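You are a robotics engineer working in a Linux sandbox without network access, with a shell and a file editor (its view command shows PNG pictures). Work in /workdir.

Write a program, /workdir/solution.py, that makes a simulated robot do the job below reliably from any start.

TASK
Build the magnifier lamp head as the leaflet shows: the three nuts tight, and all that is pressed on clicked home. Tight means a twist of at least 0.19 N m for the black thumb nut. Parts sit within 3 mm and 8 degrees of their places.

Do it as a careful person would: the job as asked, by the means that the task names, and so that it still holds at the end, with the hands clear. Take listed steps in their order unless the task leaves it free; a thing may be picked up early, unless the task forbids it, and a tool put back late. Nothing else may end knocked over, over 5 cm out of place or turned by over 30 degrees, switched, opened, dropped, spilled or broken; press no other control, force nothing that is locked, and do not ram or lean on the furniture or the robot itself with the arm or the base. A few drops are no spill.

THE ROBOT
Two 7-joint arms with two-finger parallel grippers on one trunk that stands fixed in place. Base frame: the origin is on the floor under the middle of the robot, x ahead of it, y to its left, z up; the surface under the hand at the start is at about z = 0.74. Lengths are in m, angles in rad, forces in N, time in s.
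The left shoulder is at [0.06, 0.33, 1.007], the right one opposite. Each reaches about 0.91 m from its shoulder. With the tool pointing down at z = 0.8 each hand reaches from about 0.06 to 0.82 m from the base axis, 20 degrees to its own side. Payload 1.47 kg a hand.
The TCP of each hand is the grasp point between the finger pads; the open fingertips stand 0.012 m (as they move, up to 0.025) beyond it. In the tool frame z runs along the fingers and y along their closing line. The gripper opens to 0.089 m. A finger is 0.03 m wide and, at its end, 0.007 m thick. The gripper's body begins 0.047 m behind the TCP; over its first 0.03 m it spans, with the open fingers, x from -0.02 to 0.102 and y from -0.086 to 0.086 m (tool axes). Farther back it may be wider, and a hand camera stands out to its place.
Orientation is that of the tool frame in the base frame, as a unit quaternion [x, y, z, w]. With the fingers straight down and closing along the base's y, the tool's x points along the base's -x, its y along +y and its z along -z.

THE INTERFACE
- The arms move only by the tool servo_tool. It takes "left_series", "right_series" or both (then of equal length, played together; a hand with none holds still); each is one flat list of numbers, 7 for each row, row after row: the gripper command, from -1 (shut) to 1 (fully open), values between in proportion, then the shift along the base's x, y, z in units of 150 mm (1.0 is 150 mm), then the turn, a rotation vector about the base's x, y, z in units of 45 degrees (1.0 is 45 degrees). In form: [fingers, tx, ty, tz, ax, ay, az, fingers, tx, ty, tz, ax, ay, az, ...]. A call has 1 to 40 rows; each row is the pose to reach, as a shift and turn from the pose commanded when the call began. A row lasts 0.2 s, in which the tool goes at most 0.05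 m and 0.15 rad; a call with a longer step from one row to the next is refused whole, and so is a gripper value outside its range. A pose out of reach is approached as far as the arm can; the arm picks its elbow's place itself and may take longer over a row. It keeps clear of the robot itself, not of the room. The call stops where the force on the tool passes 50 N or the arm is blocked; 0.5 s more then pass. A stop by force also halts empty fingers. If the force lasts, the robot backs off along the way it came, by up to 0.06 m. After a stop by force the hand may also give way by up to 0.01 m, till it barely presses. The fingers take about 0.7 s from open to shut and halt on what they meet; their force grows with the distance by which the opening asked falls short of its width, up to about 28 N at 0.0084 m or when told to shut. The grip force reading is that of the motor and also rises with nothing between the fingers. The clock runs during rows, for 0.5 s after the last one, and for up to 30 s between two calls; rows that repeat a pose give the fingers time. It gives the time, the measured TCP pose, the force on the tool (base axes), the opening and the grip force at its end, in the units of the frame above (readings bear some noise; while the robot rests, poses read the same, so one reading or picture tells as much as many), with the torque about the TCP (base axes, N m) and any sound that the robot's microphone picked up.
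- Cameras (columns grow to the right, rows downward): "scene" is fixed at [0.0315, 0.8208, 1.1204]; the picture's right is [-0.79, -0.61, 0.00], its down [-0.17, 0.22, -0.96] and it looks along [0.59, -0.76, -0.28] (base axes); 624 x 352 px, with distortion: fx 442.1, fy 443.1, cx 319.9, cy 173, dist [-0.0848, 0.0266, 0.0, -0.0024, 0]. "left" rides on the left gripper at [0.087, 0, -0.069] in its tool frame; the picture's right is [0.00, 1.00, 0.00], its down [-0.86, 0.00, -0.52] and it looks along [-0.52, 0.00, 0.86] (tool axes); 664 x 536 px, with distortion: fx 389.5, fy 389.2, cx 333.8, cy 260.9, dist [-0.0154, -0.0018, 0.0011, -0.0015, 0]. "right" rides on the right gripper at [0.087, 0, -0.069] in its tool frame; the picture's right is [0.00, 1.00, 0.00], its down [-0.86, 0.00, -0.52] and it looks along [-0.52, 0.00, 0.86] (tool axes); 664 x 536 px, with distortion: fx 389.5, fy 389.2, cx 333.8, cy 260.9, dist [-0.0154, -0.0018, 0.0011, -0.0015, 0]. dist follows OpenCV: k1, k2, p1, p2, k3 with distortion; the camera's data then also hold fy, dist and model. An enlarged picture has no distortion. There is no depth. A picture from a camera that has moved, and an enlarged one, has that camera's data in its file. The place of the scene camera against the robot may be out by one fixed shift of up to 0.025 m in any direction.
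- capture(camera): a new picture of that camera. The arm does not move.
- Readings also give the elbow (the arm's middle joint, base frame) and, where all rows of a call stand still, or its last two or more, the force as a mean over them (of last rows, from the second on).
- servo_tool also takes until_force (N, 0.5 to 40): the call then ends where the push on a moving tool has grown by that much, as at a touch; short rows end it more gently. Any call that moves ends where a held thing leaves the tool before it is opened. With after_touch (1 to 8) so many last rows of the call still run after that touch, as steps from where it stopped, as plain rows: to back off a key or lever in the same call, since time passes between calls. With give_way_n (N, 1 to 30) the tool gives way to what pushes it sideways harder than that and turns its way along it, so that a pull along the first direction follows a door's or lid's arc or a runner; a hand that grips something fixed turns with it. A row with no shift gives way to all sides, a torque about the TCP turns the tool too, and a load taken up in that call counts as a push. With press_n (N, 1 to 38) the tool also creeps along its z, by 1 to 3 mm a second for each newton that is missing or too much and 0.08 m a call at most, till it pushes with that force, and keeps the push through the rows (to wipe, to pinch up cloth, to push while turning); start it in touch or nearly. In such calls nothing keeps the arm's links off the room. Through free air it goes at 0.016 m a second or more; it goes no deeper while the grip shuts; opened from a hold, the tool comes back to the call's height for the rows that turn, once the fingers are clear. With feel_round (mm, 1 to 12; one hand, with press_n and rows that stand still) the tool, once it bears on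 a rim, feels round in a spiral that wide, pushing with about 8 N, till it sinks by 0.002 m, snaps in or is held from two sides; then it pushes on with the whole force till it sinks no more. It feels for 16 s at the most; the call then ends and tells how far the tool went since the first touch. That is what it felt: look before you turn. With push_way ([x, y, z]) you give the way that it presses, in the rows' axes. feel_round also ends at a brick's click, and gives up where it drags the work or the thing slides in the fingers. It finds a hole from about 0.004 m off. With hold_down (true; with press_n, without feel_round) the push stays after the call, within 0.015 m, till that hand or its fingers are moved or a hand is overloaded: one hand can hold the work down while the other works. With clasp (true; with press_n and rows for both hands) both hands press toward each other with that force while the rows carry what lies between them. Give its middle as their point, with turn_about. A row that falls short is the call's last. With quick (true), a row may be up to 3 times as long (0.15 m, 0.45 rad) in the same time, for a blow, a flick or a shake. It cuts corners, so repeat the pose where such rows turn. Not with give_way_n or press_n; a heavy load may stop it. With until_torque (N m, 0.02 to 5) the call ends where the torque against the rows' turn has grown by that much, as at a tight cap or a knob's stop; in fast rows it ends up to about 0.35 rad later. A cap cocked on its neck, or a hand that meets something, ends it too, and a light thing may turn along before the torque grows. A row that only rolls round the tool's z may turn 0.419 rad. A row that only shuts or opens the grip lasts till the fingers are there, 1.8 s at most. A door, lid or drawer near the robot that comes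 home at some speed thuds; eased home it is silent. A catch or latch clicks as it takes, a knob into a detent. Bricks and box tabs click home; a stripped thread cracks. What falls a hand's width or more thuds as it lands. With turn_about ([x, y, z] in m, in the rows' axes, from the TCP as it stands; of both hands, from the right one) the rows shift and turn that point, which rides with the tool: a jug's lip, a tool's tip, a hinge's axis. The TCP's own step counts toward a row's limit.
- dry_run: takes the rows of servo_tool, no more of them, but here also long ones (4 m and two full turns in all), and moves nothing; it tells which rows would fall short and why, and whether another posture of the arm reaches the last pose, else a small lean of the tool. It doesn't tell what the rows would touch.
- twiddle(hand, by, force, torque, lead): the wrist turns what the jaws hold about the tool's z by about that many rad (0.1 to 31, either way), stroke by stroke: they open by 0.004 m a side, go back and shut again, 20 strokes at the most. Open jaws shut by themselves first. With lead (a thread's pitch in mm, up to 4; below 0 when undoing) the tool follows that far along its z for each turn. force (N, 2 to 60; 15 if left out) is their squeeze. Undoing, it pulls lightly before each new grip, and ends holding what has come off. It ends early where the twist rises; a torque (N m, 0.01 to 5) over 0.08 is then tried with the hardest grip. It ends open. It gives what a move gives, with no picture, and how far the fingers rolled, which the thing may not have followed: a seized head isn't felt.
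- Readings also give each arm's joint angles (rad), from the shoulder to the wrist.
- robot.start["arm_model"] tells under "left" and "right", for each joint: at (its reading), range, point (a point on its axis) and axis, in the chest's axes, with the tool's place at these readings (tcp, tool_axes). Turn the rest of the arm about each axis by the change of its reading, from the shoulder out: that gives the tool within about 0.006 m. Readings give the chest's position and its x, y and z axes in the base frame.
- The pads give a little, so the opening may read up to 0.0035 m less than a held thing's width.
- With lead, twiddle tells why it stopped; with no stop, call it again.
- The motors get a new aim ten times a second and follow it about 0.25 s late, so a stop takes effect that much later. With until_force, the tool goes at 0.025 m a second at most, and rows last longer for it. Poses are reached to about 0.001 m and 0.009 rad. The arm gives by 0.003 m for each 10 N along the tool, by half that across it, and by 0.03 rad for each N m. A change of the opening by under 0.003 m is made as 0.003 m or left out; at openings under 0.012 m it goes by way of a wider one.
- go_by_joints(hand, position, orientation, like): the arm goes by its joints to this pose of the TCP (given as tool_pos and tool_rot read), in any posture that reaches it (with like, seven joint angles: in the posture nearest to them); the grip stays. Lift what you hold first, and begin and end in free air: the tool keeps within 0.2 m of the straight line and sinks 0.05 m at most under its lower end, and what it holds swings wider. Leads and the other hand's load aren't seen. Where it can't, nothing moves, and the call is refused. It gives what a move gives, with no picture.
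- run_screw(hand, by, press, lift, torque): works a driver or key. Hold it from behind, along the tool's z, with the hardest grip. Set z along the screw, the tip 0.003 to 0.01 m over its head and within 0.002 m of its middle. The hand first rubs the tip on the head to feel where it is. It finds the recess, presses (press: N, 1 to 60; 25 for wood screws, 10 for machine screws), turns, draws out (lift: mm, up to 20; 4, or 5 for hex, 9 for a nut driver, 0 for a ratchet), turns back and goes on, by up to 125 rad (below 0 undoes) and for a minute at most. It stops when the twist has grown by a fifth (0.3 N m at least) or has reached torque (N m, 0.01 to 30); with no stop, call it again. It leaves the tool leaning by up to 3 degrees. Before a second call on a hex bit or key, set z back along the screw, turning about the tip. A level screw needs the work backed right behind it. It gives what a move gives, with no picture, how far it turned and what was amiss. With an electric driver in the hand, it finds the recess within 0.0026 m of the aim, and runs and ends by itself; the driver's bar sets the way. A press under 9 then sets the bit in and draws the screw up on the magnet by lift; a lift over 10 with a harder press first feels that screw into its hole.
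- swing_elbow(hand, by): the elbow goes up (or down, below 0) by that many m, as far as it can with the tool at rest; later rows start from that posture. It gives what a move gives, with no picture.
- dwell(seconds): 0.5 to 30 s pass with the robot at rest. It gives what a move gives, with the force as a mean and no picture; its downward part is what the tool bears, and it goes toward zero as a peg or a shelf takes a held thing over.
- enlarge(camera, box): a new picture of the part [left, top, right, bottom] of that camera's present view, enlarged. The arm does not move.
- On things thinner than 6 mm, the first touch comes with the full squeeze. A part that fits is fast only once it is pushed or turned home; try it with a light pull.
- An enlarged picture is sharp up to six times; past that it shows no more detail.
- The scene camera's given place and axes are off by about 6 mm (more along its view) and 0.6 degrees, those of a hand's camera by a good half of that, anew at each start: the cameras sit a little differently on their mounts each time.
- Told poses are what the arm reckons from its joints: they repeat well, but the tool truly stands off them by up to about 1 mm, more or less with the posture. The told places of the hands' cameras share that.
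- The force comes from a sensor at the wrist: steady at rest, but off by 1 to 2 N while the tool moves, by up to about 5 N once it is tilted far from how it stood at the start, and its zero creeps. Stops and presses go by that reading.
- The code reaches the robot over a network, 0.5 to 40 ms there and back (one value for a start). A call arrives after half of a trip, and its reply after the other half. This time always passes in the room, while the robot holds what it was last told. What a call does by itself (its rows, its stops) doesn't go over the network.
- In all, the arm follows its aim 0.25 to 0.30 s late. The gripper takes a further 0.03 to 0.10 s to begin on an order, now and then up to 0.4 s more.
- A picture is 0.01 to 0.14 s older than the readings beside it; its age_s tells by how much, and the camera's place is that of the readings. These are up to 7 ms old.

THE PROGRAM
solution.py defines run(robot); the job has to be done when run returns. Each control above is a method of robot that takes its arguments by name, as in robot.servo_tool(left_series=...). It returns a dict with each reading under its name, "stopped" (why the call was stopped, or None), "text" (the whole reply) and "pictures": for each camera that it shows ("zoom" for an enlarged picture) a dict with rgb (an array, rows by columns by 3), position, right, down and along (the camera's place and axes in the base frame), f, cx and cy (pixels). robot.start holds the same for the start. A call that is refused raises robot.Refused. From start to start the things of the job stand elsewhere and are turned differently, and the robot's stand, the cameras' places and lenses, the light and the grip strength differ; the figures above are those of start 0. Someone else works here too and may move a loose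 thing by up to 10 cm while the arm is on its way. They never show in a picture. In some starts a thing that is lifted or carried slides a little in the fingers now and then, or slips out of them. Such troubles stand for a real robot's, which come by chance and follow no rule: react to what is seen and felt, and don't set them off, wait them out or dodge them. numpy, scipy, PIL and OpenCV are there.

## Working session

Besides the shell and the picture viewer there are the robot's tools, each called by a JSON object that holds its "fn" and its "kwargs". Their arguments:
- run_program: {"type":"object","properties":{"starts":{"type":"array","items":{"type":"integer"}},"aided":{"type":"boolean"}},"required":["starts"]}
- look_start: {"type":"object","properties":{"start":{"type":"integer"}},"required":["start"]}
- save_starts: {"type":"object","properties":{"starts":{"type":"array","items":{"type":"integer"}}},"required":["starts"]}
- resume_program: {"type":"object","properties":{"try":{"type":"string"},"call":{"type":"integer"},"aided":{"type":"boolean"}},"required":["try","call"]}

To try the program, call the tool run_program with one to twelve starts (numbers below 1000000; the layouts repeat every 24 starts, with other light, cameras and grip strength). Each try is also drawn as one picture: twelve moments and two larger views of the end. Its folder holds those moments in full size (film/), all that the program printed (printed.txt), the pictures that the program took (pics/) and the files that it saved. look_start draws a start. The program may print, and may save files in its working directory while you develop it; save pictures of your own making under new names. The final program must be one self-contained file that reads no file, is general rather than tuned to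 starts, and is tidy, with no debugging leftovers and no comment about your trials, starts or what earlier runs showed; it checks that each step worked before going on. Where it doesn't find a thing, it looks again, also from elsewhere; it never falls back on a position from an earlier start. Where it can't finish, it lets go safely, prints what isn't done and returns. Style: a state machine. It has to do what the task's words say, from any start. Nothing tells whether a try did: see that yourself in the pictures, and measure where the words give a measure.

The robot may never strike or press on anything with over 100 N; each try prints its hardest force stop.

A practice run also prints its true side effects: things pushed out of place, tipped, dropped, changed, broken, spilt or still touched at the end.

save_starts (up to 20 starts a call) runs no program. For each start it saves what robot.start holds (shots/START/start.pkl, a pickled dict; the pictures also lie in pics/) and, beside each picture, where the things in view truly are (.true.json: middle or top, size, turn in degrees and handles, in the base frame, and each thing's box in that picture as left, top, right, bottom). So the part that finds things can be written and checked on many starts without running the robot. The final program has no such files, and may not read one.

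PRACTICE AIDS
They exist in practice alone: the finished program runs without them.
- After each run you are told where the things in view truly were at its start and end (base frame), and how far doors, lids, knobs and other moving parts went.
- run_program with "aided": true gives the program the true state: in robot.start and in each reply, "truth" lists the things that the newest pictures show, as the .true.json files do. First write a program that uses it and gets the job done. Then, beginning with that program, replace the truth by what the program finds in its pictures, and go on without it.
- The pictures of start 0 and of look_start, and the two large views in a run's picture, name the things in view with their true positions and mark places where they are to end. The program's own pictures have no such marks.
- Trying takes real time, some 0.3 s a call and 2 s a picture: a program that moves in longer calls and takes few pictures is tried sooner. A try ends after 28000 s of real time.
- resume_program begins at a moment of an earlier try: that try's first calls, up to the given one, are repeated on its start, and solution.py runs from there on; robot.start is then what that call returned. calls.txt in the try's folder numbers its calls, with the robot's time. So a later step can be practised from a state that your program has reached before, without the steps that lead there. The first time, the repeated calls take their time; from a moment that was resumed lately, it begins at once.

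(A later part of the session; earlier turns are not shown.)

View /tmp/a.png

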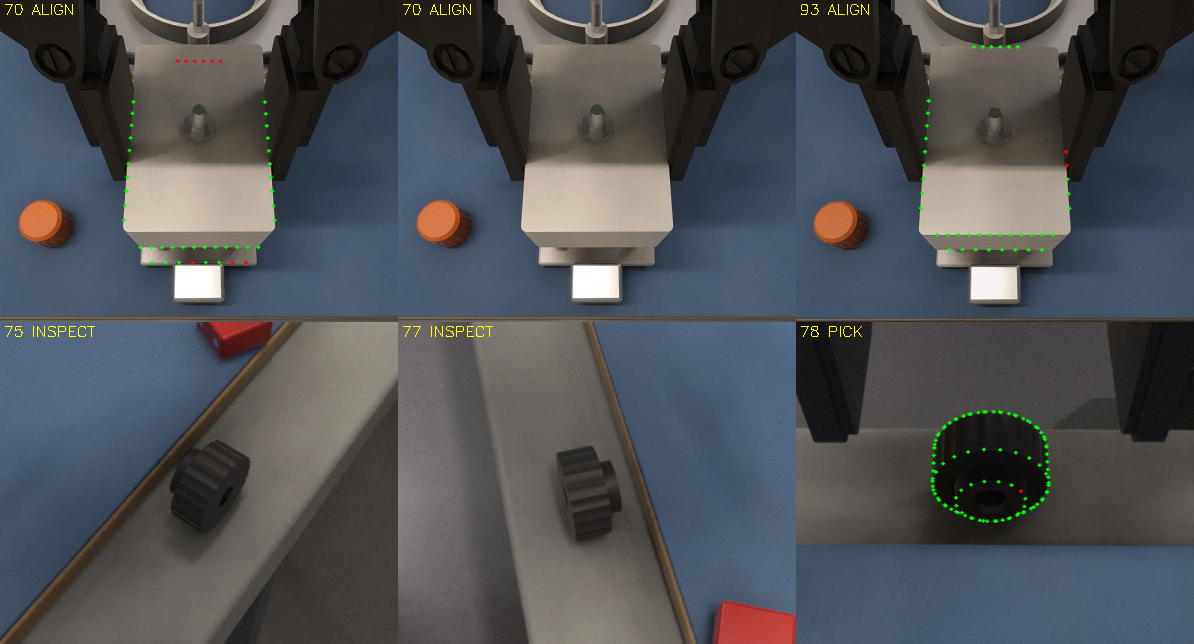

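```bash
cd /workdir && wc -l src/*.py && cat src/a_geometry.py src/b_parts.py
```

```text
   258 src/a_geometry.py
   239 src/b_parts.py
   404 src/c_vision.py
   333 src/d_arm.py
   208 src/e_bench.py
   255 src/f_plans.py
   601 src/g_job.py
  2298 total
"""Builds the magnifier lamp head in the order of its leaflet.

The file runs from the general to the particular: poses and solids, the parts, the cameras and
the fitting of parts to pictures, the arms, what is known of the bench, the choice of grasps,
and last the state machine that does the job.  Lengths are in m unless they are marked MM.
"""
import collections
import enum
import functools
import itertools
from dataclasses import dataclass, field

import cv2
import numpy as np
from scipy.optimize import least_squares
from scipy.spatial.transform import Rotation

MM = 0.001
DEG = np.pi / 180
UP = np.array([0.0, 0.0, 1.0])
TABLE_Z = 0.740
MAT_Z = 0.750


# ---------------------------------------------------------------------------------------------
# Poses and solids
# ---------------------------------------------------------------------------------------------

def turn(vector):
    return Rotation.from_rotvec(np.asarray(vector, float)).as_matrix()


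def turn_vector(matrix):
    return Rotation.from_matrix(matrix).as_rotvec()


def turn_onto(a, b):
    """The smallest turn that takes the unit vector a to b, as a rotation vector."""
    axis = np.cross(a, b)
    sine = np.linalg.norm(axis)
    return (axis / sine if sine > 1e-9 else np.array([1.0, 0, 0])) * np.arctan2(sine, a @ b)


def heading(angle):
    return np.array([np.cos(angle), np.sin(angle), 0.0])


def azimuth(vector):
    return np.arctan2(vector[1], vector[0])


def wrap(angle, period=2 * np.pi):
    return (angle + period / 2) % period - period / 2


def apart(a, b):
    """The distance between two points as seen from above."""
    return float(np.hypot(a[0] - b[0], a[1] - b[1]))


class Pose:
    """A rigid motion.  pose @ other chains two of them; pose @ points moves points."""

    def __init__(self, p=(0, 0, 0), R=np.eye(3)):
        self.p = np.array(p, float)
        self.R = np.array(R, float)

    def __matmul__(self, other):
        if isinstance(other, Pose):
            return Pose(self.R @ other.p + self.p, self.R @ other.R)
        return np.asarray(other) @ self.R.T + self.p

    def inverse(self):
        return Pose(-self.p @ self.R, self.R.T)

    def shifted(self, by):
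        return Pose(self.p + by, self.R)

    def at_height(self, z):
        return Pose((self.p[0], self.p[1], z), self.R)

    def nudged(self, step):
        """Shifted by step[:3] and turned about its origin by step[3:], in the outer axes."""
        return Pose(self.p + step[:3], turn(step[3:]) @ self.R)

    @property
    def yaw(self):
        return azimuth(self.R[:, 0])

    @property
    def tilt(self):
        return float(np.arccos(np.clip(self.R[2, 2], -1, 1)))


def level(p=(0, 0, 0), yaw=0.0):
    return Pose(p, turn(UP * yaw))


def attitude(yaw, pitch=0.0):
    """A tool that points down, its camera on the side of yaw; pitch swings both that way."""
    return turn(UP * yaw) @ turn((0, -pitch, 0)) @ np.diag([1.0, -1.0, -1.0])


def lean_and_yaw(R):
    """Splits a tool's attitude so that R = turn(lean) @ attitude(yaw)."""
    lean = turn_onto(-UP, R[:, 2])
    return lean, azimuth((turn(-lean) @ R)[:, 0])


def pitch_of(R):
    return float(np.arctan2(R[2, 0], -R[2, 2]))


def slab(start, step, low, high):
    """Where the lines start + t * step enter and leave the span from low to high."""
    step = np.where(np.abs(step) < 1e-9, 1e-9, step)
    a, b = (low - start) / step, (high - start) / step
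    return np.minimum(a, b), np.maximum(a, b)


def signed_distance(beyond):
    """The distance from a solid, given how far a point lies beyond each pair of its faces."""
    return np.linalg.norm(np.maximum(beyond, 0), axis=-1) + np.minimum(beyond.max(axis=-1), 0)


class Block:
    """A box between two corners, given in mm."""

    def __init__(self, low, high):
        self.low, self.high = np.minimum(low, high) * MM, np.maximum(low, high) * MM

    def distance(self, points):
        return signed_distance(np.maximum(self.low - points, points - self.high))

    def crossed(self, starts, steps):
        enter, leave = slab(starts, steps, self.low, self.high)
        return np.maximum(enter.max(axis=1), 0) < np.minimum(leave.min(axis=1), 1)

    def skin(self, spacing):
        axes = [np.linspace(a, b, int(np.ceil((b - a) / spacing)) + 1)
                for a, b in zip(self.low, self.high)]
        points = np.stack(np.meshgrid(*axes), axis=-1).reshape(-1, 3)
        return points[self.distance(points) > -1e-6]

    def lid(self):
        return rectangle(*(0.7 * self.high[:2] / MM), self.high[2] / MM)[:, :3]


class Tube:
    """An upright tube, given in mm; with no inner radius it is a cylinder."""

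    def __init__(self, inner, outer, bottom, top, at=(0, 0)):
        self.inner, self.outer = inner * MM, outer * MM
        self.bottom, self.top = bottom * MM, top * MM
        self.at = np.array(at[:2]) * MM

    def distance(self, points):
        r, z = np.linalg.norm(points[..., :2] - self.at, axis=-1), points[..., 2]
        radial = np.maximum(r - self.outer, self.inner - r if self.inner else -1.0)
        return signed_distance(np.stack([radial, np.maximum(z - self.top, self.bottom - z)], -1))

    def crossed(self, starts, steps):
        enter, leave = slab(starts[:, 2], steps[:, 2], self.bottom, self.top)
        start, step = starts[:, :2] - self.at, steps[:, :2]
        square = (step ** 2).sum(axis=1) + 1e-12
        nearest = -(start * step).sum(axis=1) / square
        miss = ((start + nearest[:, None] * step) ** 2).sum(axis=1)
        outer, inner = (np.sqrt(np.maximum(r ** 2 - miss, 0) / square)
                        for r in (self.outer, self.inner))
        enter = np.maximum(np.maximum(enter, nearest - outer), 0)
        leave = np.minimum(np.minimum(leave, nearest + outer), 1)
        return (enter < leave) & ((enter < nearest - inner) | (leave > nearest + inner))

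    def skin(self, spacing):
        count = max(8, int(2 * np.pi * self.outer / spacing))
        return np.concatenate([circle(r / MM, z / MM, self.at / MM, count)[:, :3]
                               for r in {self.inner, self.outer} for z in (self.bottom, self.top)])

    def lid(self):
        return circle((self.inner + self.outer) / 2 / MM, self.top / MM)[:, :3]


def walls(at, half_x, half_y, thickness, top):
    """The four walls round a rectangular bay."""
    (x, y), far_x, far_y = at, half_x + thickness, half_y + thickness
    return [block for side in (1, -1) for block in (
        Block((x + side * half_x, y - far_y, 0), (x + side * far_x, y + far_y, top)),
        Block((x - far_x, y + side * half_y, 0), (x + far_x, y + side * far_y, top)))]


def circle(radius, z, at=(0, 0), count=48, arc=(0, 360)):
    """Rows of a point and its tangent along a level circle that is given in mm."""
    angles = np.radians(arc[0] + (arc[1] - arc[0]) * (np.arange(count) + 0.5) / count)
    cos, sin, zero = np.cos(angles), np.sin(angles), np.zeros(count)
    return np.column_stack([(at[0] + radius * cos) * MM, (at[1] + radius * sin) * MM,
                            zero + z * MM, -sin, cos, zero])


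def segment(a, b, count):
    a, b = np.multiply(a, MM), np.multiply(b, MM)
    along = np.linspace(0.12, 0.88, count)[:, None]
    return np.hstack([a + along * (b - a), np.tile((b - a) / np.linalg.norm(b - a), (count, 1))])


def rectangle(half_x, half_y, z, at=(0, 0), count=8):
    corners = [(at[0] + half_x * i, at[1] + half_y * j, z)
               for i, j in ((1, 1), (-1, 1), (-1, -1), (1, -1), (1, 1))]
    return np.concatenate([segment(a, b, count) for a, b in zip(corners, corners[1:])])


def lathed(*profile):
    """Points on a round thing with this profile of (radius, height) in mm."""
    return np.concatenate([circle(r, z, count=36)[:, :3] for r, z in profile])


def rounded_box(x, y, z, radius):
    """Points on a standing box with rounded edges, given in mm."""
    points = [(np.multiply(corner, np.array([x, y, z]) / 2 - radius) + (0, 0, z / 2)
               + np.multiply(corner, way) / np.linalg.norm(way) * radius) * MM
              for corner in itertools.product((-1, 1), repeat=3)
              for way in itertools.product((0, 1), repeat=3) if any(way)]
    return np.array(points)


class Shape:
    """Solids, the edges that show on them, and points whose hull gives their outline."""

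    def __init__(self, solids, edges=(), hull=None):
        self.solids = solids
        self.edges = np.concatenate([np.zeros((0, 6)), *edges])
        self.hull = hull

    def distance(self, points):
        return np.min([solid.distance(points) for solid in self.solids], axis=0)

    def hides(self, points, eye):
        steps = eye - points
        starts = points + steps * (1 * MM / np.linalg.norm(steps, axis=1, keepdims=True))
        return np.any([solid.crossed(starts, steps) for solid in self.solids], axis=0)

    def skin(self, spacing):
        return np.concatenate([solid.skin(spacing) for solid in self.solids])

    def points(self):
        return self.skin(4 * MM) if self.hull is None else self.hull

    @property
    def height(self):
        return 2 * self.middle[2]

    def middle(self):
        return UP * self.skin(0.05)[:, 2].max() / 2

    def radius(self):
        return float(np.linalg.norm(self.skin(0.05) - self.middle, axis=1).max())


# ---------------------------------------------------------------------------------------------
# The parts, in mm.  Each stands on its own origin; the housing's neck points along its x.
# ---------------------------------------------------------------------------------------------

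STUDS = [60 * heading(angle * DEG)[:2] for angle in (0, 120, 240)]
SOCKETS = [84 * heading(angle * DEG)[:2] for angle in (30, 150, 270, 330, 90, 210)]
DRIVER_BAY, FUSE_BAY, HOOD_SEAT = (131.3, 0), (163.2, 0), (143.4, 0)

HOUSING = Shape(
    [Tube(38.8, 101.1, 0, 8), Tube(97.8, 101.1, 0, 27.9), Tube(46.6, 49, 0, 19.8),
     Block((98, -29, 0), (183, 29, 7.8)), Block((183, -14, 0), (207, 14, 20)),
     *walls(DRIVER_BAY, 13.5, 16.5, 2.4, 14), *walls(FUSE_BAY, 5.4, 9.4, 2.4, 14),
     *(Tube(0, 2.3, 0, 17, (x, y)) for x in (112.1, 174.7) for y in (-18.4, 18.4)),
     *(Tube(9.4, 11.9, 0, 14.5, at) for at in SOCKETS),
     *(Tube(0, 5.9, 0, 28.6, at) for at in STUDS), *(Tube(0, 3, 0, 46, at) for at in STUDS)],
    [circle(101.1, 27.9, count=90), circle(97.8, 27.9, count=90), circle(97.8, 8, count=45),
     circle(38.8, 7.8, count=30), circle(49, 19.9, count=30),
     *(circle(r, z, at, count) for at in SOCKETS
       for r, z, count in ((11.9, 14.5, 12), (11.9, 8, 16), (9.4, 8, 16), (3.1, 8.1, 10))),
     *(segment((102, y, 7), (183, y, 7), 14) for y in (-28.9, 28.9)),
     *(rectangle(x + wall, y + wall, z, at, 6) for wall, z in ((0, 8), (2.4, 8), (2.4, 14))
       for x, y, at in ((13.5, 16.5, DRIVER_BAY), (5.4, 9.4, FUSE_BAY)))])
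HOODED_HOUSING = Shape(HOUSING.solids, [HOUSING.edges, rectangle(37.4, 24.5, 34.6, HOOD_SEAT, 16)])


@dataclass(frozen=True)
class Paint:
    """A colour: hue and its spread in degrees, and ranges of saturation and of brightness.

    A brightness of 1 is that of the picture as a whole.
    """
    hue: float = 0.0
    spread: float = 181.0
    saturation: tuple = (0.0, 1.0)
    brightness: tuple = (0.0, np.inf)


BLACK = Paint(saturation=(0, 0.3), brightness=(0, 0.6))
PALE = Paint(saturation=(0, 0.25), brightness=(0.7, np.inf))
MAT_BLUE = Paint(213, 20, (0.25, 1))
MAT_RGB = np.array([76.0, 96.0, 121.0])


@dataclass
class Hold:
    """Where two fingers can take a part: between contacts that lie a width apart along an axis."""
    axis: np.ndarray
    width: float
    contacts: np.ndarray


@dataclass(frozen=True)
class Round:
    """The body of a part that is taken across its diameter or by its ends."""
    radius: float
    bottom: float
    top: float

    def holds(self, up):
        line = np.linspace(self.bottom, self.top, 12)[:, None] * UP * MM
        spins = np.arange(12) * 15 * DEG if up[2] > 0.99 else [azimuth(up) + np.pi / 2]
        end = circle(0.4 * self.radius, self.top / 2, count=12)[:, :3]
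        return [*(Hold(heading(spin), 2 * self.radius * MM, line) for spin in spins),
                Hold(UP, self.top * MM, end)]

    def reach(self, corner):
        """The middle between the fingers when the tool's x points along the part's x."""
        return 2 * self.radius * MM, np.array([corner[0], 0, corner[1]]) * MM


@dataclass(frozen=True)
class Box:
    """The body of a part that is taken by two opposite faces."""
    size: tuple

    def holds(self, up):
        size = np.multiply(self.size, MM)
        grid = np.array(list(itertools.product(np.linspace(-0.4, 0.4, 5), repeat=3))) * size
        return [Hold(axis, size[i], grid[grid[:, i] == 0] + UP * size / 2)
                for i, axis in enumerate(np.eye(3))]

    def reach(self, corner):
        return self.size[1] * MM, np.array([corner[0], 0, corner[1]]) * MM


@dataclass(frozen=True)
class Ring:
    """The wall of a part that is pinched: the pads touch it as if it were this thick."""
    radius: float
    thickness: float
    bottom: float
    top: float

    def holds(self, up):
        patch = np.array([(self.radius, y, z) for y in (-12, 0, 12)
                          for z in np.linspace(self.bottom, self.top, 6)]) * MM
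        return [Hold(heading(spin), self.thickness * MM, level(yaw=spin) @ patch)
                for spin in np.arange(24) * 15 * DEG]

    def reach(self, corner):
        return self.thickness * MM, np.array([corner[0], self.radius, corner[1]]) * MM


class Fixing(enum.Enum):
    LAID = enum.auto()
    SCREWED = enum.auto()
    PRESSED = enum.auto()
    PRESSED_BY_BOTH = enum.auto()


@dataclass(frozen=True, eq=False)
class Kind:
    """A kind of part.

    symmetry: how many turns about its z look and fit alike; 0 for a round part.
    grips: ways to hold it while it is put in, as the tool's pitch in degrees and the x and z
    of the fingertips' low corner on the part.
    straddle: the opening of the fingers while they press on its top.
    """
    name: str
    shape: Shape
    paint: Paint
    body: object
    symmetry: int
    grips: tuple
    fixing: Fixing
    straddle: float = 0.0
    letting_go: float = 6 * MM

    @property
    def small(self):
        return self.shape.radius < 0.03

    @property
    def tilt_allowed(self):
        return (8 if self.small else 3) * DEG


def bulb(name, paint):
    shape = Shape([Tube(0, 9, 0, 18.1)], [circle(6, 18.1, count=24)],
                  lathed((7.8, 0), (9, 1.2), (9, 17.05), (7.95, 18.1), (3, 18.5)))
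    grips = (0, -10.5, 9), (0, -21.5, 9), (10, -21, 8), (20, -15, 8)
    return Kind(name, shape, paint, Round(9, 1.2, 17.5), 0, grips, Fixing.PRESSED)


CUSHION = Kind(
    "cushion ring",
    Shape([Tube(39.4, 45.1, 0, 9)], [circle(39.4, 9), circle(39.4, 0)],
          lathed((43.8, 0), (45.08, 1.3), (45.08, 8), (44.1, 9))),
    BLACK, Ring(40.5, 7.6, 0, 9), 0, ((0, -16, 4),), Fixing.LAID)
LENS = Kind(
    "magnifier lens",
    Shape([Tube(40.3, 45.07, 0, 15), Tube(0, 45, 0, 4)], [circle(40.3, 15), circle(45.07, 15)],
          lathed((45.07, 1.5), (45.07, 15))),
    PALE, Ring(41, 6.7, 4, 15), 0, ((0, -16, 8),), Fixing.LAID)
CLAMP = Kind(
    "clamp ring",
    Shape([Tube(40.35, 44.05, 0, 12.5), Tube(40.35, 48.8, 0, 2.4),
           *(Tube(3.55, 9.35, 0, 2.4, at) for at in STUDS)],
          [circle(40.35, 12.5), circle(44.05, 12.5), circle(40.35, 0),
           *(circle(3.55, 2.4, at, 16) for at in STUDS),
           *(circle(9.35, 2.4, at, 12, (angle - 80, angle + 80))
             for at, angle in zip(STUDS, (0, 120, 240)))]),
    Paint(178, 16, (0.35, 1)), Ring(40.6, 5.6, 2.4, 12.5), 3, ((0, -16, 5),), Fixing.LAID)
NUT = Kind(
    "thumb nut",
    Shape([Tube(0, 12.33, 4.1, 14), Tube(0, 7.33, 0, 4.2)],
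          [circle(3.23, 14, count=12), circle(7.33, 0, count=16), circle(12.33, 14, count=24),
           circle(12.33, 4.1, count=24)],
          lathed((7.33, 0), (12.33, 4.1), (12.33, 14))),
    BLACK, Round(12.2, 4.1, 14), 0, ((0, -16, 7),), Fixing.SCREWED)
YELLOW_BULB = bulb("yellow bulb unit", Paint(49, 11, (0.35, 1)))
PURPLE_BULB = bulb("purple bulb unit", Paint(265, 22, (0.2, 1)))
FUSE = Kind(
    "fuse",
    Shape([Block((-5.05, -9, 0), (5.05, 9, 19))],
          [circle(1.5, 19, (0, y), 10) for y in (-5, 5)], rounded_box(10.1, 18, 19, 1.2)),
    Paint(-6, 17, (0.3, 1)), Box((10.1, 18, 19)), 2,
    ((0, -16, 10), (15, -9, 9.5), (25, -8, 9), (35, -7, 8.5)), Fixing.PRESSED)
DRIVER = Kind(
    "lamp driver",
    Shape([Block((-13.05, -16, 0), (13.05, 16, 21.2))],
          [segment((-8, y + side, 21.2), (8, y + side, 21.2), 4)
           for y in (-9, -3, 3, 9) for side in (-1.1, 1.1)], rounded_box(26.1, 32, 21.2, 1.4)),
    Paint(123, 27, (0.22, 1)), Box((26.1, 32, 21.2)), 2,
    ((0, -16, 11), (15, -11, 9), (25, -10, 8.5)), Fixing.PRESSED)
HOOD = Kind(
    "neck hood",
    Shape([Block((-37.4, -24.5, 0), (37.4, 24.5, 26)), Tube(0, 2.4, 0, 36.4)],
          [rectangle(37.4, 24.5, 26, count=12), rectangle(37.4, 24.5, 0, count=8)]),
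    PALE, Box((74.8, 49, 26)), 2, ((0, -16, 12), (15, -14, 9), (25, -12, 7), (35, -10, 6)),
    Fixing.PRESSED, straddle=18 * MM)
KNOB = Kind(
    "dimmer knob",
    Shape([Tube(0, 9, 0, 15.4), Tube(0, 10.64, 0, 13.8)],
          [circle(9, 15.4, count=12), circle(10.64, 13.8, count=24), circle(2.6, 0, count=16)],
          lathed((10.9, 0), (10.64, 13.8), (9, 15.4))),
    Paint(22, 8, (0.6, 1)), Round(10.7, 0.5, 14), 0,
    ((0, -16, 5), (15, -9, 3), (25, -7, 2.5), (35, -6, 2)), Fixing.PRESSED)
DIFFUSER = Kind(
    "diffuser ring",
    Shape([Tube(76, 79, 6, 19), Tube(76, 105, 6, 9), Tube(102, 105, 0, 9)],
          [circle(76, 19, count=72), circle(76, 6, count=72)],
          lathed((105, 0), (105, 7.8), (104, 9))),
    PALE, Ring(76.8, 4.2, 9, 19), 0, ((0, -16, 11.5),), Fixing.PRESSED_BY_BOTH)


@dataclass(frozen=True, eq=False)
class Seat:
    """A part's place in the housing.

    Its foot first meets something at the height mouth, has surely gone in below the height
    entered, and ends at the height home.
    """
    kind: Kind
    at: tuple
    mouth: float
    entered: float
    home: float

    @property
    def clear_at(self):
        """The height down to which the fingers have to be able to bring it."""
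        return self.home if self.kind.fixing is Fixing.PRESSED else self.entered

    def pose(self, height=None):
        return Pose(np.array([*self.at, self.home if height is None else height]) * MM)


LEAFLET = [Seat(CUSHION, (0, 0), 19.8, 18, 8), Seat(LENS, (0, 0), 19.8, 18.6, 17),
           Seat(CLAMP, (0, 0), 46, 36, 32), *(Seat(NUT, at, 46, 43, 34.8) for at in STUDS),
           *(Seat(YELLOW_BULB, at, 16, 14.7, 8) for at in SOCKETS[:3]),
           *(Seat(PURPLE_BULB, at, 16, 14.7, 8) for at in SOCKETS[3:]),
           Seat(FUSE, FUSE_BAY, 14, 11.5, 8), Seat(DRIVER, DRIVER_BAY, 14, 11.5, 8),
           Seat(HOOD, HOOD_SEAT, 30, 15, 8.6), Seat(KNOB, HOOD_SEAT, 44.4, 42, 36),
           Seat(DIFFUSER, (0, 0), 28, 26, 22)]
KINDS = list(dict.fromkeys(seat.kind for seat in LEAFLET))
```

```bash
cd /workdir && cat src/c_vision.py
```

```text
# ---------------------------------------------------------------------------------------------
# Pictures, and fitting shapes to them
# ---------------------------------------------------------------------------------------------

def tip_length(gap):
    """How far the fingertips stand beyond the TCP at this opening."""
    return np.sqrt(0.055 ** 2 - (gap / 2 - 0.00895) ** 2) - 0.03004


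def fingers(gap):
    half, tip = gap / 2 / MM, tip_length(gap) / MM
    return Shape([block for side in (1, -1) for block in (
        Block((-16, side * half, tip - 39), (16, side * (half + 7), tip)),
        Block((-8, side * (half + 7), tip - 39), (8, side * (half + 13), tip - 8)),
        Block((-18, side * max(half - 16, 0), -47), (18, side * (half + 32), tip - 39)))])


def camera_pose(picture):
    axes = np.transpose([picture["right"], picture["down"], picture["along"]])
    return Pose(picture["position"], Rotation.from_matrix(axes).as_matrix())


@dataclass
class Camera:
    """A hand's camera: its told mount, the correction to that, and its white balance."""
    mount: Pose
    correction: Pose = field(default_factory=Pose)
    balance: object = 1.0


class View:
    """One picture of a hand's camera, with the camera's corrected pose."""

    def __init__(self, picture, camera, gap):
        self.rgb, self.gap, self.balance = picture["rgb"], gap, camera.balance
        self.f, self.c = picture["f"], np.array([picture["cx"], picture["cy"]])
        self.told = camera_pose(picture)
        self.camera = self.told @ camera.correction
        self.tool = self.told @ camera.mount.inverse()

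    def tone(self):
        return cv2.GaussianBlur(np.sqrt(self.rgb.astype(np.float32) + 4), (0, 0), 0.7)

    def hsv(self):
        smooth = cv2.GaussianBlur((self.rgb * self.balance / 255).astype(np.float32), (0, 0), 1)
        return cv2.cvtColor(smooth, cv2.COLOR_RGB2HSV)

    def painted(self, paint):
        """1 for the pixels of this colour."""
        hue, saturation, value = cv2.split(self.hsv)
        brightness = value / np.percentile(value[::4, ::4], 60)
        return ((abs(wrap(hue - paint.hue, 360)) < paint.spread)
                & (paint.saturation[0] <= saturation) & (saturation <= paint.saturation[1])
                & (paint.brightness[0] <= brightness) & (brightness <= paint.brightness[1])
                ).astype(np.float32)

    def project(self, points):
        local = (points - self.camera.p) @ self.camera.R
        return local[..., :2] / np.maximum(local[..., 2:], 1e-3) * self.f + self.c

    def depth(self, points):
        return (points - self.camera.p) @ self.camera.R[:, 2]

    def rays(self, pixels):
        flat = (np.asarray(pixels, float) - self.c) / self.f
        return np.concatenate([flat, np.ones_like(flat[..., :1])], axis=-1) @ self.camera.R.T

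    def planes(self, pixels, normals):
        """The normals of the planes through the camera and lines in the picture."""
        offset = -(normals * (pixels - self.c)).sum(axis=-1, keepdims=True) / self.f
        planes = np.concatenate([normals, offset], axis=-1) @ self.camera.R.T
        return planes / np.linalg.norm(planes, axis=-1, keepdims=True)

    def shows(self, points, cover=()):
        """Which points are in the frame and hidden by neither the fingers nor the cover."""
        pixels = self.project(points)
        shown = np.all((pixels > 4) & (pixels < np.array(self.rgb.shape[1::-1]) - 5), axis=1)
        for shape, pose in [(fingers(self.gap), self.tool), *cover]:
            inward = pose.inverse()
            shown &= ~shape.hides(inward @ points, inward @ self.camera.p)
        return shown

    def unobstructed(self):
        """1 for the pixels that look past the fingers."""
        height, width = self.rgb.shape[:2]
        pixels = np.stack(np.meshgrid(np.arange(2, width, 4), np.arange(2, height, 4)), axis=-1)
        shown = self.shows(self.camera.p + 0.3 * self.rays(pixels.reshape(-1, 2)))
        mask = cv2.erode(shown.reshape(pixels.shape[:2]).astype(np.float32), np.ones((5, 5)))
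        return cv2.resize(mask, (width, height), interpolation=cv2.INTER_NEAREST)

    def sample(self, image, pixels):
        pixels = pixels.astype(np.float32)
        return cv2.remap(image, pixels[..., 0], pixels[..., 1], cv2.INTER_LINEAR)


def outline(view, points, count=48):
    """Rows of a point and its tangent, spread evenly round the outline of a convex hull."""
    pixels = view.project(points)
    order = cv2.convexHull(pixels.astype(np.float32), returnPoints=False)[:, 0]
    order = np.append(order, order[0])
    run = np.concatenate([[0], np.cumsum(np.linalg.norm(np.diff(pixels[order], axis=0), axis=1))])
    stations = (np.arange(count) + 0.5) / count * run[-1]
    side = np.searchsorted(run, stations) - 1
    a, b = points[order[side]], points[order[side + 1]]
    share = (stations - run[side]) / (run[side + 1] - run[side])
    return np.hstack([a + share[:, None] * (b - a),
                      (b - a) / np.linalg.norm(b - a, axis=1, keepdims=True)])


def trace(view, shape, pose, window, cover=()):
    """Seeks the picture's edges within a window of the shape's visible ones.

    Gives the shape's points, the planes through the camera in which their edges were seen,
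    and for each whether an edge was seen at all.
    """
    edges = np.hstack([pose @ shape.edges[:, :3], shape.edges[:, 3:] @ pose.R.T])
    eye = pose.inverse() @ view.camera.p
    grazed = np.abs(eye[2] - shape.edges[:, 2]) < np.sin(10 * DEG) * np.linalg.norm(eye)
    edges = edges[~grazed & ~shape.hides(shape.edges[:, :3], eye)]
    if shape.hull is not None:
        edges = np.vstack([edges, outline(view, pose @ shape.hull)])
    edges = edges[view.shows(edges[:, :3], cover)]
    if not len(edges):
        return np.zeros((0, 3)), np.zeros((0, 3)), np.zeros(0, bool)
    points = edges[:, :3]
    pixels = view.project(points)
    along = view.project(points + 1e-4 * edges[:, 3:]) - pixels
    along /= np.linalg.norm(along, axis=1, keepdims=True) + 1e-12
    normals = along[:, ::-1] * (1, -1)
    spacing = np.maximum(window * view.f / view.depth(points), 1.5) / 10
    offsets = spacing[:, None] * np.arange(-11, 12)
    middle = pixels[:, None] + offsets[..., None] * normals[:, None]
    reach = np.maximum(spacing, 0.8)[:, None, None] * normals[:, None]
    change = sum(view.sample(view.tone, middle + reach + aside * along[:, None])
                 - view.sample(view.tone, middle - reach + aside * along[:, None])
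                 for aside in (-1.5, 0, 1.5))
    strength = np.linalg.norm(change, axis=2) / 3
    before, at, after = strength[:, :-2], strength[:, 1:-1], strength[:, 2:]
    merit = np.sqrt(at) * ((at >= before) & (at >= after) & (at > 0.3))
    best = (merit * np.exp(-0.5 * (np.arange(-10, 11) / 7) ** 2)).argmax(axis=1)
    pick = np.arange(len(points)), best
    fraction = 0.5 * (before - after)[pick] / np.minimum((before - 2 * at + after)[pick], -1e-6)
    found = pixels + (spacing * (best - 10 + np.clip(fraction, -1, 1)))[:, None] * normals
    return points, view.planes(found, normals), merit[pick] > 0


@dataclass
class Fit:
    pose: Pose
    matched: int
    visible: int

    @property
    def share(self):
        return self.matched / max(self.visible, 1)

    @property
    def merit(self):
        return self.matched - 0.5 * self.visible


def best_of(fits):
    return max(fits, key=lambda result: result.merit, default=None)


def fit(views, shape, pose, freedom, windows, cover=(), axes=np.eye(3)):
    """Moves the shape until its edges lie on those of the pictures.

    freedom says how far it may be from the given pose, in mm along and in degrees about the
    given axes; windows are the widths in mm within which edges are sought, round after round.
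    """
    freedom = np.multiply(freedom, [MM] * 3 + [DEG] * 3)
    both = np.kron(np.eye(2), axes)
    stiffness = both @ np.diag(1 / np.square(freedom)) @ both.T
    moved = np.zeros(6)
    for window in np.multiply(windows, MM):
        traces = [trace(view, shape, pose, window, cover) for view in views]
        points, planes, seen = (np.concatenate(column) for column in zip(*traces))
        eyes = np.repeat([view.camera.p for view in views], [len(t[0]) for t in traces], axis=0)
        misses = (planes * (points - eyes)).sum(axis=1)
        slopes = np.hstack([planes, np.cross(points - pose.p, planes)])
        step = np.zeros(6)
        for _ in range(4):
            scale = 0.3 * window
            weights = seen / (1 + ((misses + slopes @ step) / scale) ** 2) ** 2 / (3 * scale) ** 2
            step = -np.linalg.solve(slopes.T * weights @ slopes + stiffness,
                                    slopes.T * weights @ misses + stiffness @ moved)
        pose, moved = pose.nudged(step), moved + step
    return Fit(pose, int((seen & (np.abs(misses + slopes @ step) < 0.5 * window)).sum()), len(seen))


def calibrate(views, pose, cover):
    """How a camera truly sits on its mount, from views all round the housing at this pose.

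    Gives the correction to the camera's told pose and the housing's pose, or None.
    """
    sights = []
    for view in views:
        result = find_housing([view], pose, cover, loose=True)
        if result:
            moved = [(shape, result.pose @ pose.inverse() @ at) for shape, at in cover]
            points, planes, seen = trace(view, HOUSING, result.pose, 0.8 * MM, moved)
            sights.append((view.told, result.pose.inverse() @ points[seen],
                           planes[seen] @ view.camera.R))
    if len(sights) < len(views) - 1:
        return None

    def unpack(x):
        return Pose(x[:3], turn(x[3:6])), pose.nudged(np.array([x[6], x[7], 0, 0, 0, x[8]]))

    def misses(x):
        correction, housing = unpack(x)
        sways = x[9:].reshape(-1, 3)
        rows = [(planes * ((told.shifted(sway) @ correction).inverse() @ housing @ points))
                .sum(axis=1) / (0.3 * MM) for (told, points, planes), sway in zip(sights, sways)]
        return np.concatenate([*rows, x[:3] / (5 * MM), x[3:6] / (0.5 * DEG), x[9:] / (0.4 * MM)])

    solution = least_squares(misses, np.zeros(9 + 3 * len(sights)), x_scale=1e-3)
    return unpack(least_squares(misses, solution.x, x_scale=1e-3, loss="soft_l1").x)


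class Chart:
    """A level grid over a stretch of the bench, onto which pictures are laid."""

    CELL = 1.5 * MM

    def __init__(self, low, high):
        self.low = np.array(low[:2], float)
        self.x, self.y = np.meshgrid(*(np.arange(a, b, self.CELL) for a, b in zip(low, high)))

    def points(self, z):
        return np.stack([self.x, self.y, np.full_like(self.x, z)], axis=-1)

    def blend(self, views, z, images):
        """The mean over the views of an image of each, as it falls on the plane at z."""
        total, count = 0.0, 0.0
        for view, image in zip(views, images):
            pixels = view.project(self.points(z))
            shown = view.sample(view.unobstructed, pixels)
            total, count = total + view.sample(image, pixels) * shown, count + shown
        return total / np.maximum(count, 1)

    def grain(self, views, z):
        """Edges at the height z, as complex numbers whose angle is twice that of the edge."""
        total, count = 0.0, 0.0
        for view in views:
            pixels = view.project(self.points(z))
            shown = cv2.erode(view.sample(view.unobstructed, pixels), np.ones((3, 3)))
            tone = view.sample(view.tone, pixels)
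            slope = cv2.Sobel(tone, cv2.CV_32F, 1, 0) + 1j * cv2.Sobel(tone, cv2.CV_32F, 0, 1)
            tensor = (slope ** 2).sum(axis=2)
            total, count = total - shown * tensor / (np.abs(tensor) + 8), count + shown
        return total / np.maximum(count, 1)

    def peaks(self, score, least, spacing, most=6):
        score = np.where(score >= cv2.dilate(score, np.ones((7, 7))), score, -np.inf)
        for _ in range(most):
            index = np.unravel_index(score.argmax(), score.shape)
            if score[index] < least:
                return
            yield np.array([self.x[index], self.y[index]]), index
            score[np.hypot(self.x - self.x[index], self.y - self.y[index]) < spacing] = -np.inf

    def search(self, views, shape, z, yaws=(0.0,)):
        """Poses standing at z where the pictures show the shape's topmost edges, best first."""
        top = shape.edges[:, 2].max()
        edges = shape.edges[shape.edges[:, 2] > top - 0.5 * MM]
        grain = self.grain(views, z + top)
        half = int(np.linalg.norm(edges[:, :2], axis=1).max() / self.CELL) + 4
        scores = []
        for yaw in yaws:
            cells = np.round((level(yaw=yaw) @ edges[:, :3])[:, :2] / self.CELL).astype(int) + half
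            stencil = np.zeros((2 * half + 1,) * 2, complex)
            np.add.at(stencil, (cells[:, 1], cells[:, 0]),
                      np.exp(2j * (np.arctan2(edges[:, 4], edges[:, 3]) + yaw)) / len(edges))
            scores.append(sum(cv2.filter2D(part(grain).astype(np.float32), -1, part(stencil),
                                           borderType=cv2.BORDER_CONSTANT)
                              for part in (np.real, np.imag)))
        return [level((*place, z), yaws[np.array(scores)[(slice(None), *index)].argmax()])
                for place, index in self.peaks(np.max(scores, axis=0), 0.15, 0.03)]


def find_housing(views, near, cover=(), loose=False, radius=0.02):
    """The housing's fit within a radius of this pose; cover is what sits in it there.

    A loose fit allows for a camera that is not calibrated yet.
    """
    freedom = (10, 10, 10, 1, 1, 12) if loose else (10, 10, 1.5, 0.2, 0.2, 12)
    chart = Chart(near.p[:2] - radius - 0.105, near.p[:2] + radius + 0.105)
    heights = MAT_Z + MM * np.array([0, -4, 4, -8, 8] if loose else [0, -2, 2])
    centres = [chart.search(views, HOUSING, z)[:2] for z in heights]
    centres = filter(None, itertools.chain(*itertools.zip_longest(*centres)))
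    fits = []
    for swing, centre in itertools.product((0, 5, -5, 10, -10, 16, -16, 22, -22), centres):
        pose = level(centre.p, near.yaw + swing * DEG)
        moved = [(shape, pose @ near.inverse() @ at) for shape, at in cover]
        fits.append(fit(views, HOUSING, pose, freedom, (5, 4, 3, 2, 1.5, 1, 0.8, 0.8), moved))
        if fits[-1].share > 0.66:
            break
    best = best_of(fits)
    return best if best and best.share > 0.55 and best.matched > 100 else None


def blob(view, paint, centre, radius):
    """The border pixels of the patch of this colour that lies in a ball about the centre."""
    middle, reach = view.project(centre), view.f * radius / view.depth(centre)
    disc = cv2.circle(np.zeros(view.rgb.shape[:2], np.uint8), middle.astype(int), int(reach), 1, -1)
    brush = cv2.getStructuringElement(cv2.MORPH_ELLIPSE, (2 * int(reach / 22) + 1,) * 2)
    mask = cv2.morphologyEx(disc * view.painted(paint).astype(np.uint8), cv2.MORPH_CLOSE, brush)
    mask = cv2.morphologyEx(mask, cv2.MORPH_OPEN, brush)
    borders = cv2.findContours(mask, cv2.RETR_EXTERNAL, cv2.CHAIN_APPROX_SIMPLE)[0]
    border = max(borders, key=lambda b: cv2.contourArea(cv2.convexHull(b)), default=None)
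    if border is None or cv2.contourArea(cv2.convexHull(border)) < 0.25 * reach ** 2:
        return None
    return border[:, 0].astype(float)


def all_attitudes(spins):
    """Turns that point a part's top in all directions, with each of these spins about it."""
    height = np.linspace(1, -1, 240)
    tops = [np.sqrt(1 - z * z) * heading(2.39996 * i) + z * UP for i, z in enumerate(height)]
    return np.array([turn(turn_onto(UP, top)) for top in tops])[:, None] @ spins


def candidates(views, kind, centre, most=12):
    """Poses, with their tops in different directions, that fill the coloured patch in each view."""
    shape, middle = kind.shape, kind.shape.middle
    hull = shape.hull - middle
    spins = np.arange(12 if kind.symmetry else 1) * 15 * DEG
    attitudes = all_attitudes(np.array([turn(UP * spin) for spin in spins])).reshape(-1, 3, 3)
    ways = np.array([heading(angle)[:2] for angle in np.arange(20) * np.pi / 10])
    for margin in (9 * MM, 3 * MM):
        planes, levels = [], []
        for view in views:
            border = blob(view, kind.paint, centre, np.linalg.norm(hull, axis=1).max() + margin)
            if border is None:
                return []
            planes.append(view.planes(border[(border @ ways.T).argmax(axis=0)], ways))
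            levels.append(planes[-1] @ view.camera.p)
        planes = np.concatenate(planes)
        room = np.concatenate(levels) - ((planes @ attitudes) @ hull.T).max(axis=2)
        weights = np.ones_like(room)
        for scale in np.array([4, 2, 1, 1]) * MM:
            weighted = planes.T * weights[:, None]
            centres = np.linalg.solve(weighted @ planes + 1e-6 * np.eye(3),
                                      weighted @ room[..., None])[..., 0]
            weights = 1 / (1 + ((room - centres @ planes.T) / scale) ** 2)
        order = np.argsort(-weights.sum(axis=1))
        centre = centres[order[0]]
    poses = []
    while len(poses) < most and len(order):
        R = attitudes[order[0]]
        poses.append(Pose(centres[order[0]] - R @ middle, R))
        order = order[attitudes[order, :, 2] @ R[:, 2] < np.cos(28 * DEG)]
    return poses


def recognise_small(views, kind, centre, cover):
    """The fit of a small part near this point, in whatever attitude it lies."""
    def fitted(pose, windows=(2, 1.5, 1, 0.7, 0.7)):
        return fit(views, kind.shape, pose, (5, 5, 5, 17, 17, 17), windows, cover)

    fits = sorted(map(fitted, candidates(views, kind, centre)), key=lambda result: -result.merit)
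    turns = [turn((angle * DEG, 0, 0)) for angle in (0, 180, *[90, -90] * bool(kind.symmetry))]
    pivots = [kind.shape.middle + UP * rise * MM for rise in (0, 2)]
    return best_of(fitted(result.pose @ Pose(pivot - R @ pivot, R), (3, 2, 1.5, 1, 0.7, 0.7))
                   for result, R, pivot in itertools.product(fits[:2], turns, pivots))


def fit_held(view, kind, expected):
    """The fit of a held part, which may have slid and turned between the pads."""
    (along, across, down), pad = view.tool.R.T, view.tool @ (UP * 0.015)
    freedom = (4, 1, 4, 2, 10, 2) if kind.small else (4, 4, 4, 4, 4, 4)
    slides = itertools.product((0, -2, 2, -4, 4, -6, 6), (0, -3, 3, 6), (0, -8, 8))
    fits = []
    for x, z, angle in sorted(slides, key=lambda slide: np.hypot(*slide[:2]) + abs(slide[2]) / 3):
        pose = (expected @ level(yaw=x / kind.body.radius) if isinstance(kind.body, Ring)
                else expected.shifted(along * x * MM))
        pose = Pose(pad + down * z * MM, turn(across * angle * DEG)) @ pose.shifted(-pad)
        fits.append(fit([view], kind.shape, pose, freedom, (2, 1.5, 1, 0.7, 0.7), axes=view.tool.R))
        if fits[-1].share > 0.88:
            break
    return best_of(fits)


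def paint_share(views, kind, pose):
    """How much of the part's top has the part's colour in the pictures, were it at this pose."""
    points = pose @ kind.shape.solids[0].lid()
    samples = np.concatenate([view.sample(view.painted(kind.paint), view.project(points)[None])[0]
                              [view.shows(points)] for view in views])
    return samples.mean() if len(samples) else 0.0


def recognise_large(views, kind, poses, cover):
    """The best fit of a large part that has its colour, starting from these poses."""
    spins = np.arange(12) * 10 * DEG if kind.symmetry == 3 else [0.0]
    fits = [best_of(fit(views, kind.shape, pose @ level(yaw=spin), (6, 6, 4, 3, 3, 10),
                        (5, 4, 3, 2, 1.5, 1, 0.8, 0.8), cover) for spin in spins) for pose in poses]
    return best_of(result for result in fits if paint_share(views, kind, result.pose) > 0.5)
```

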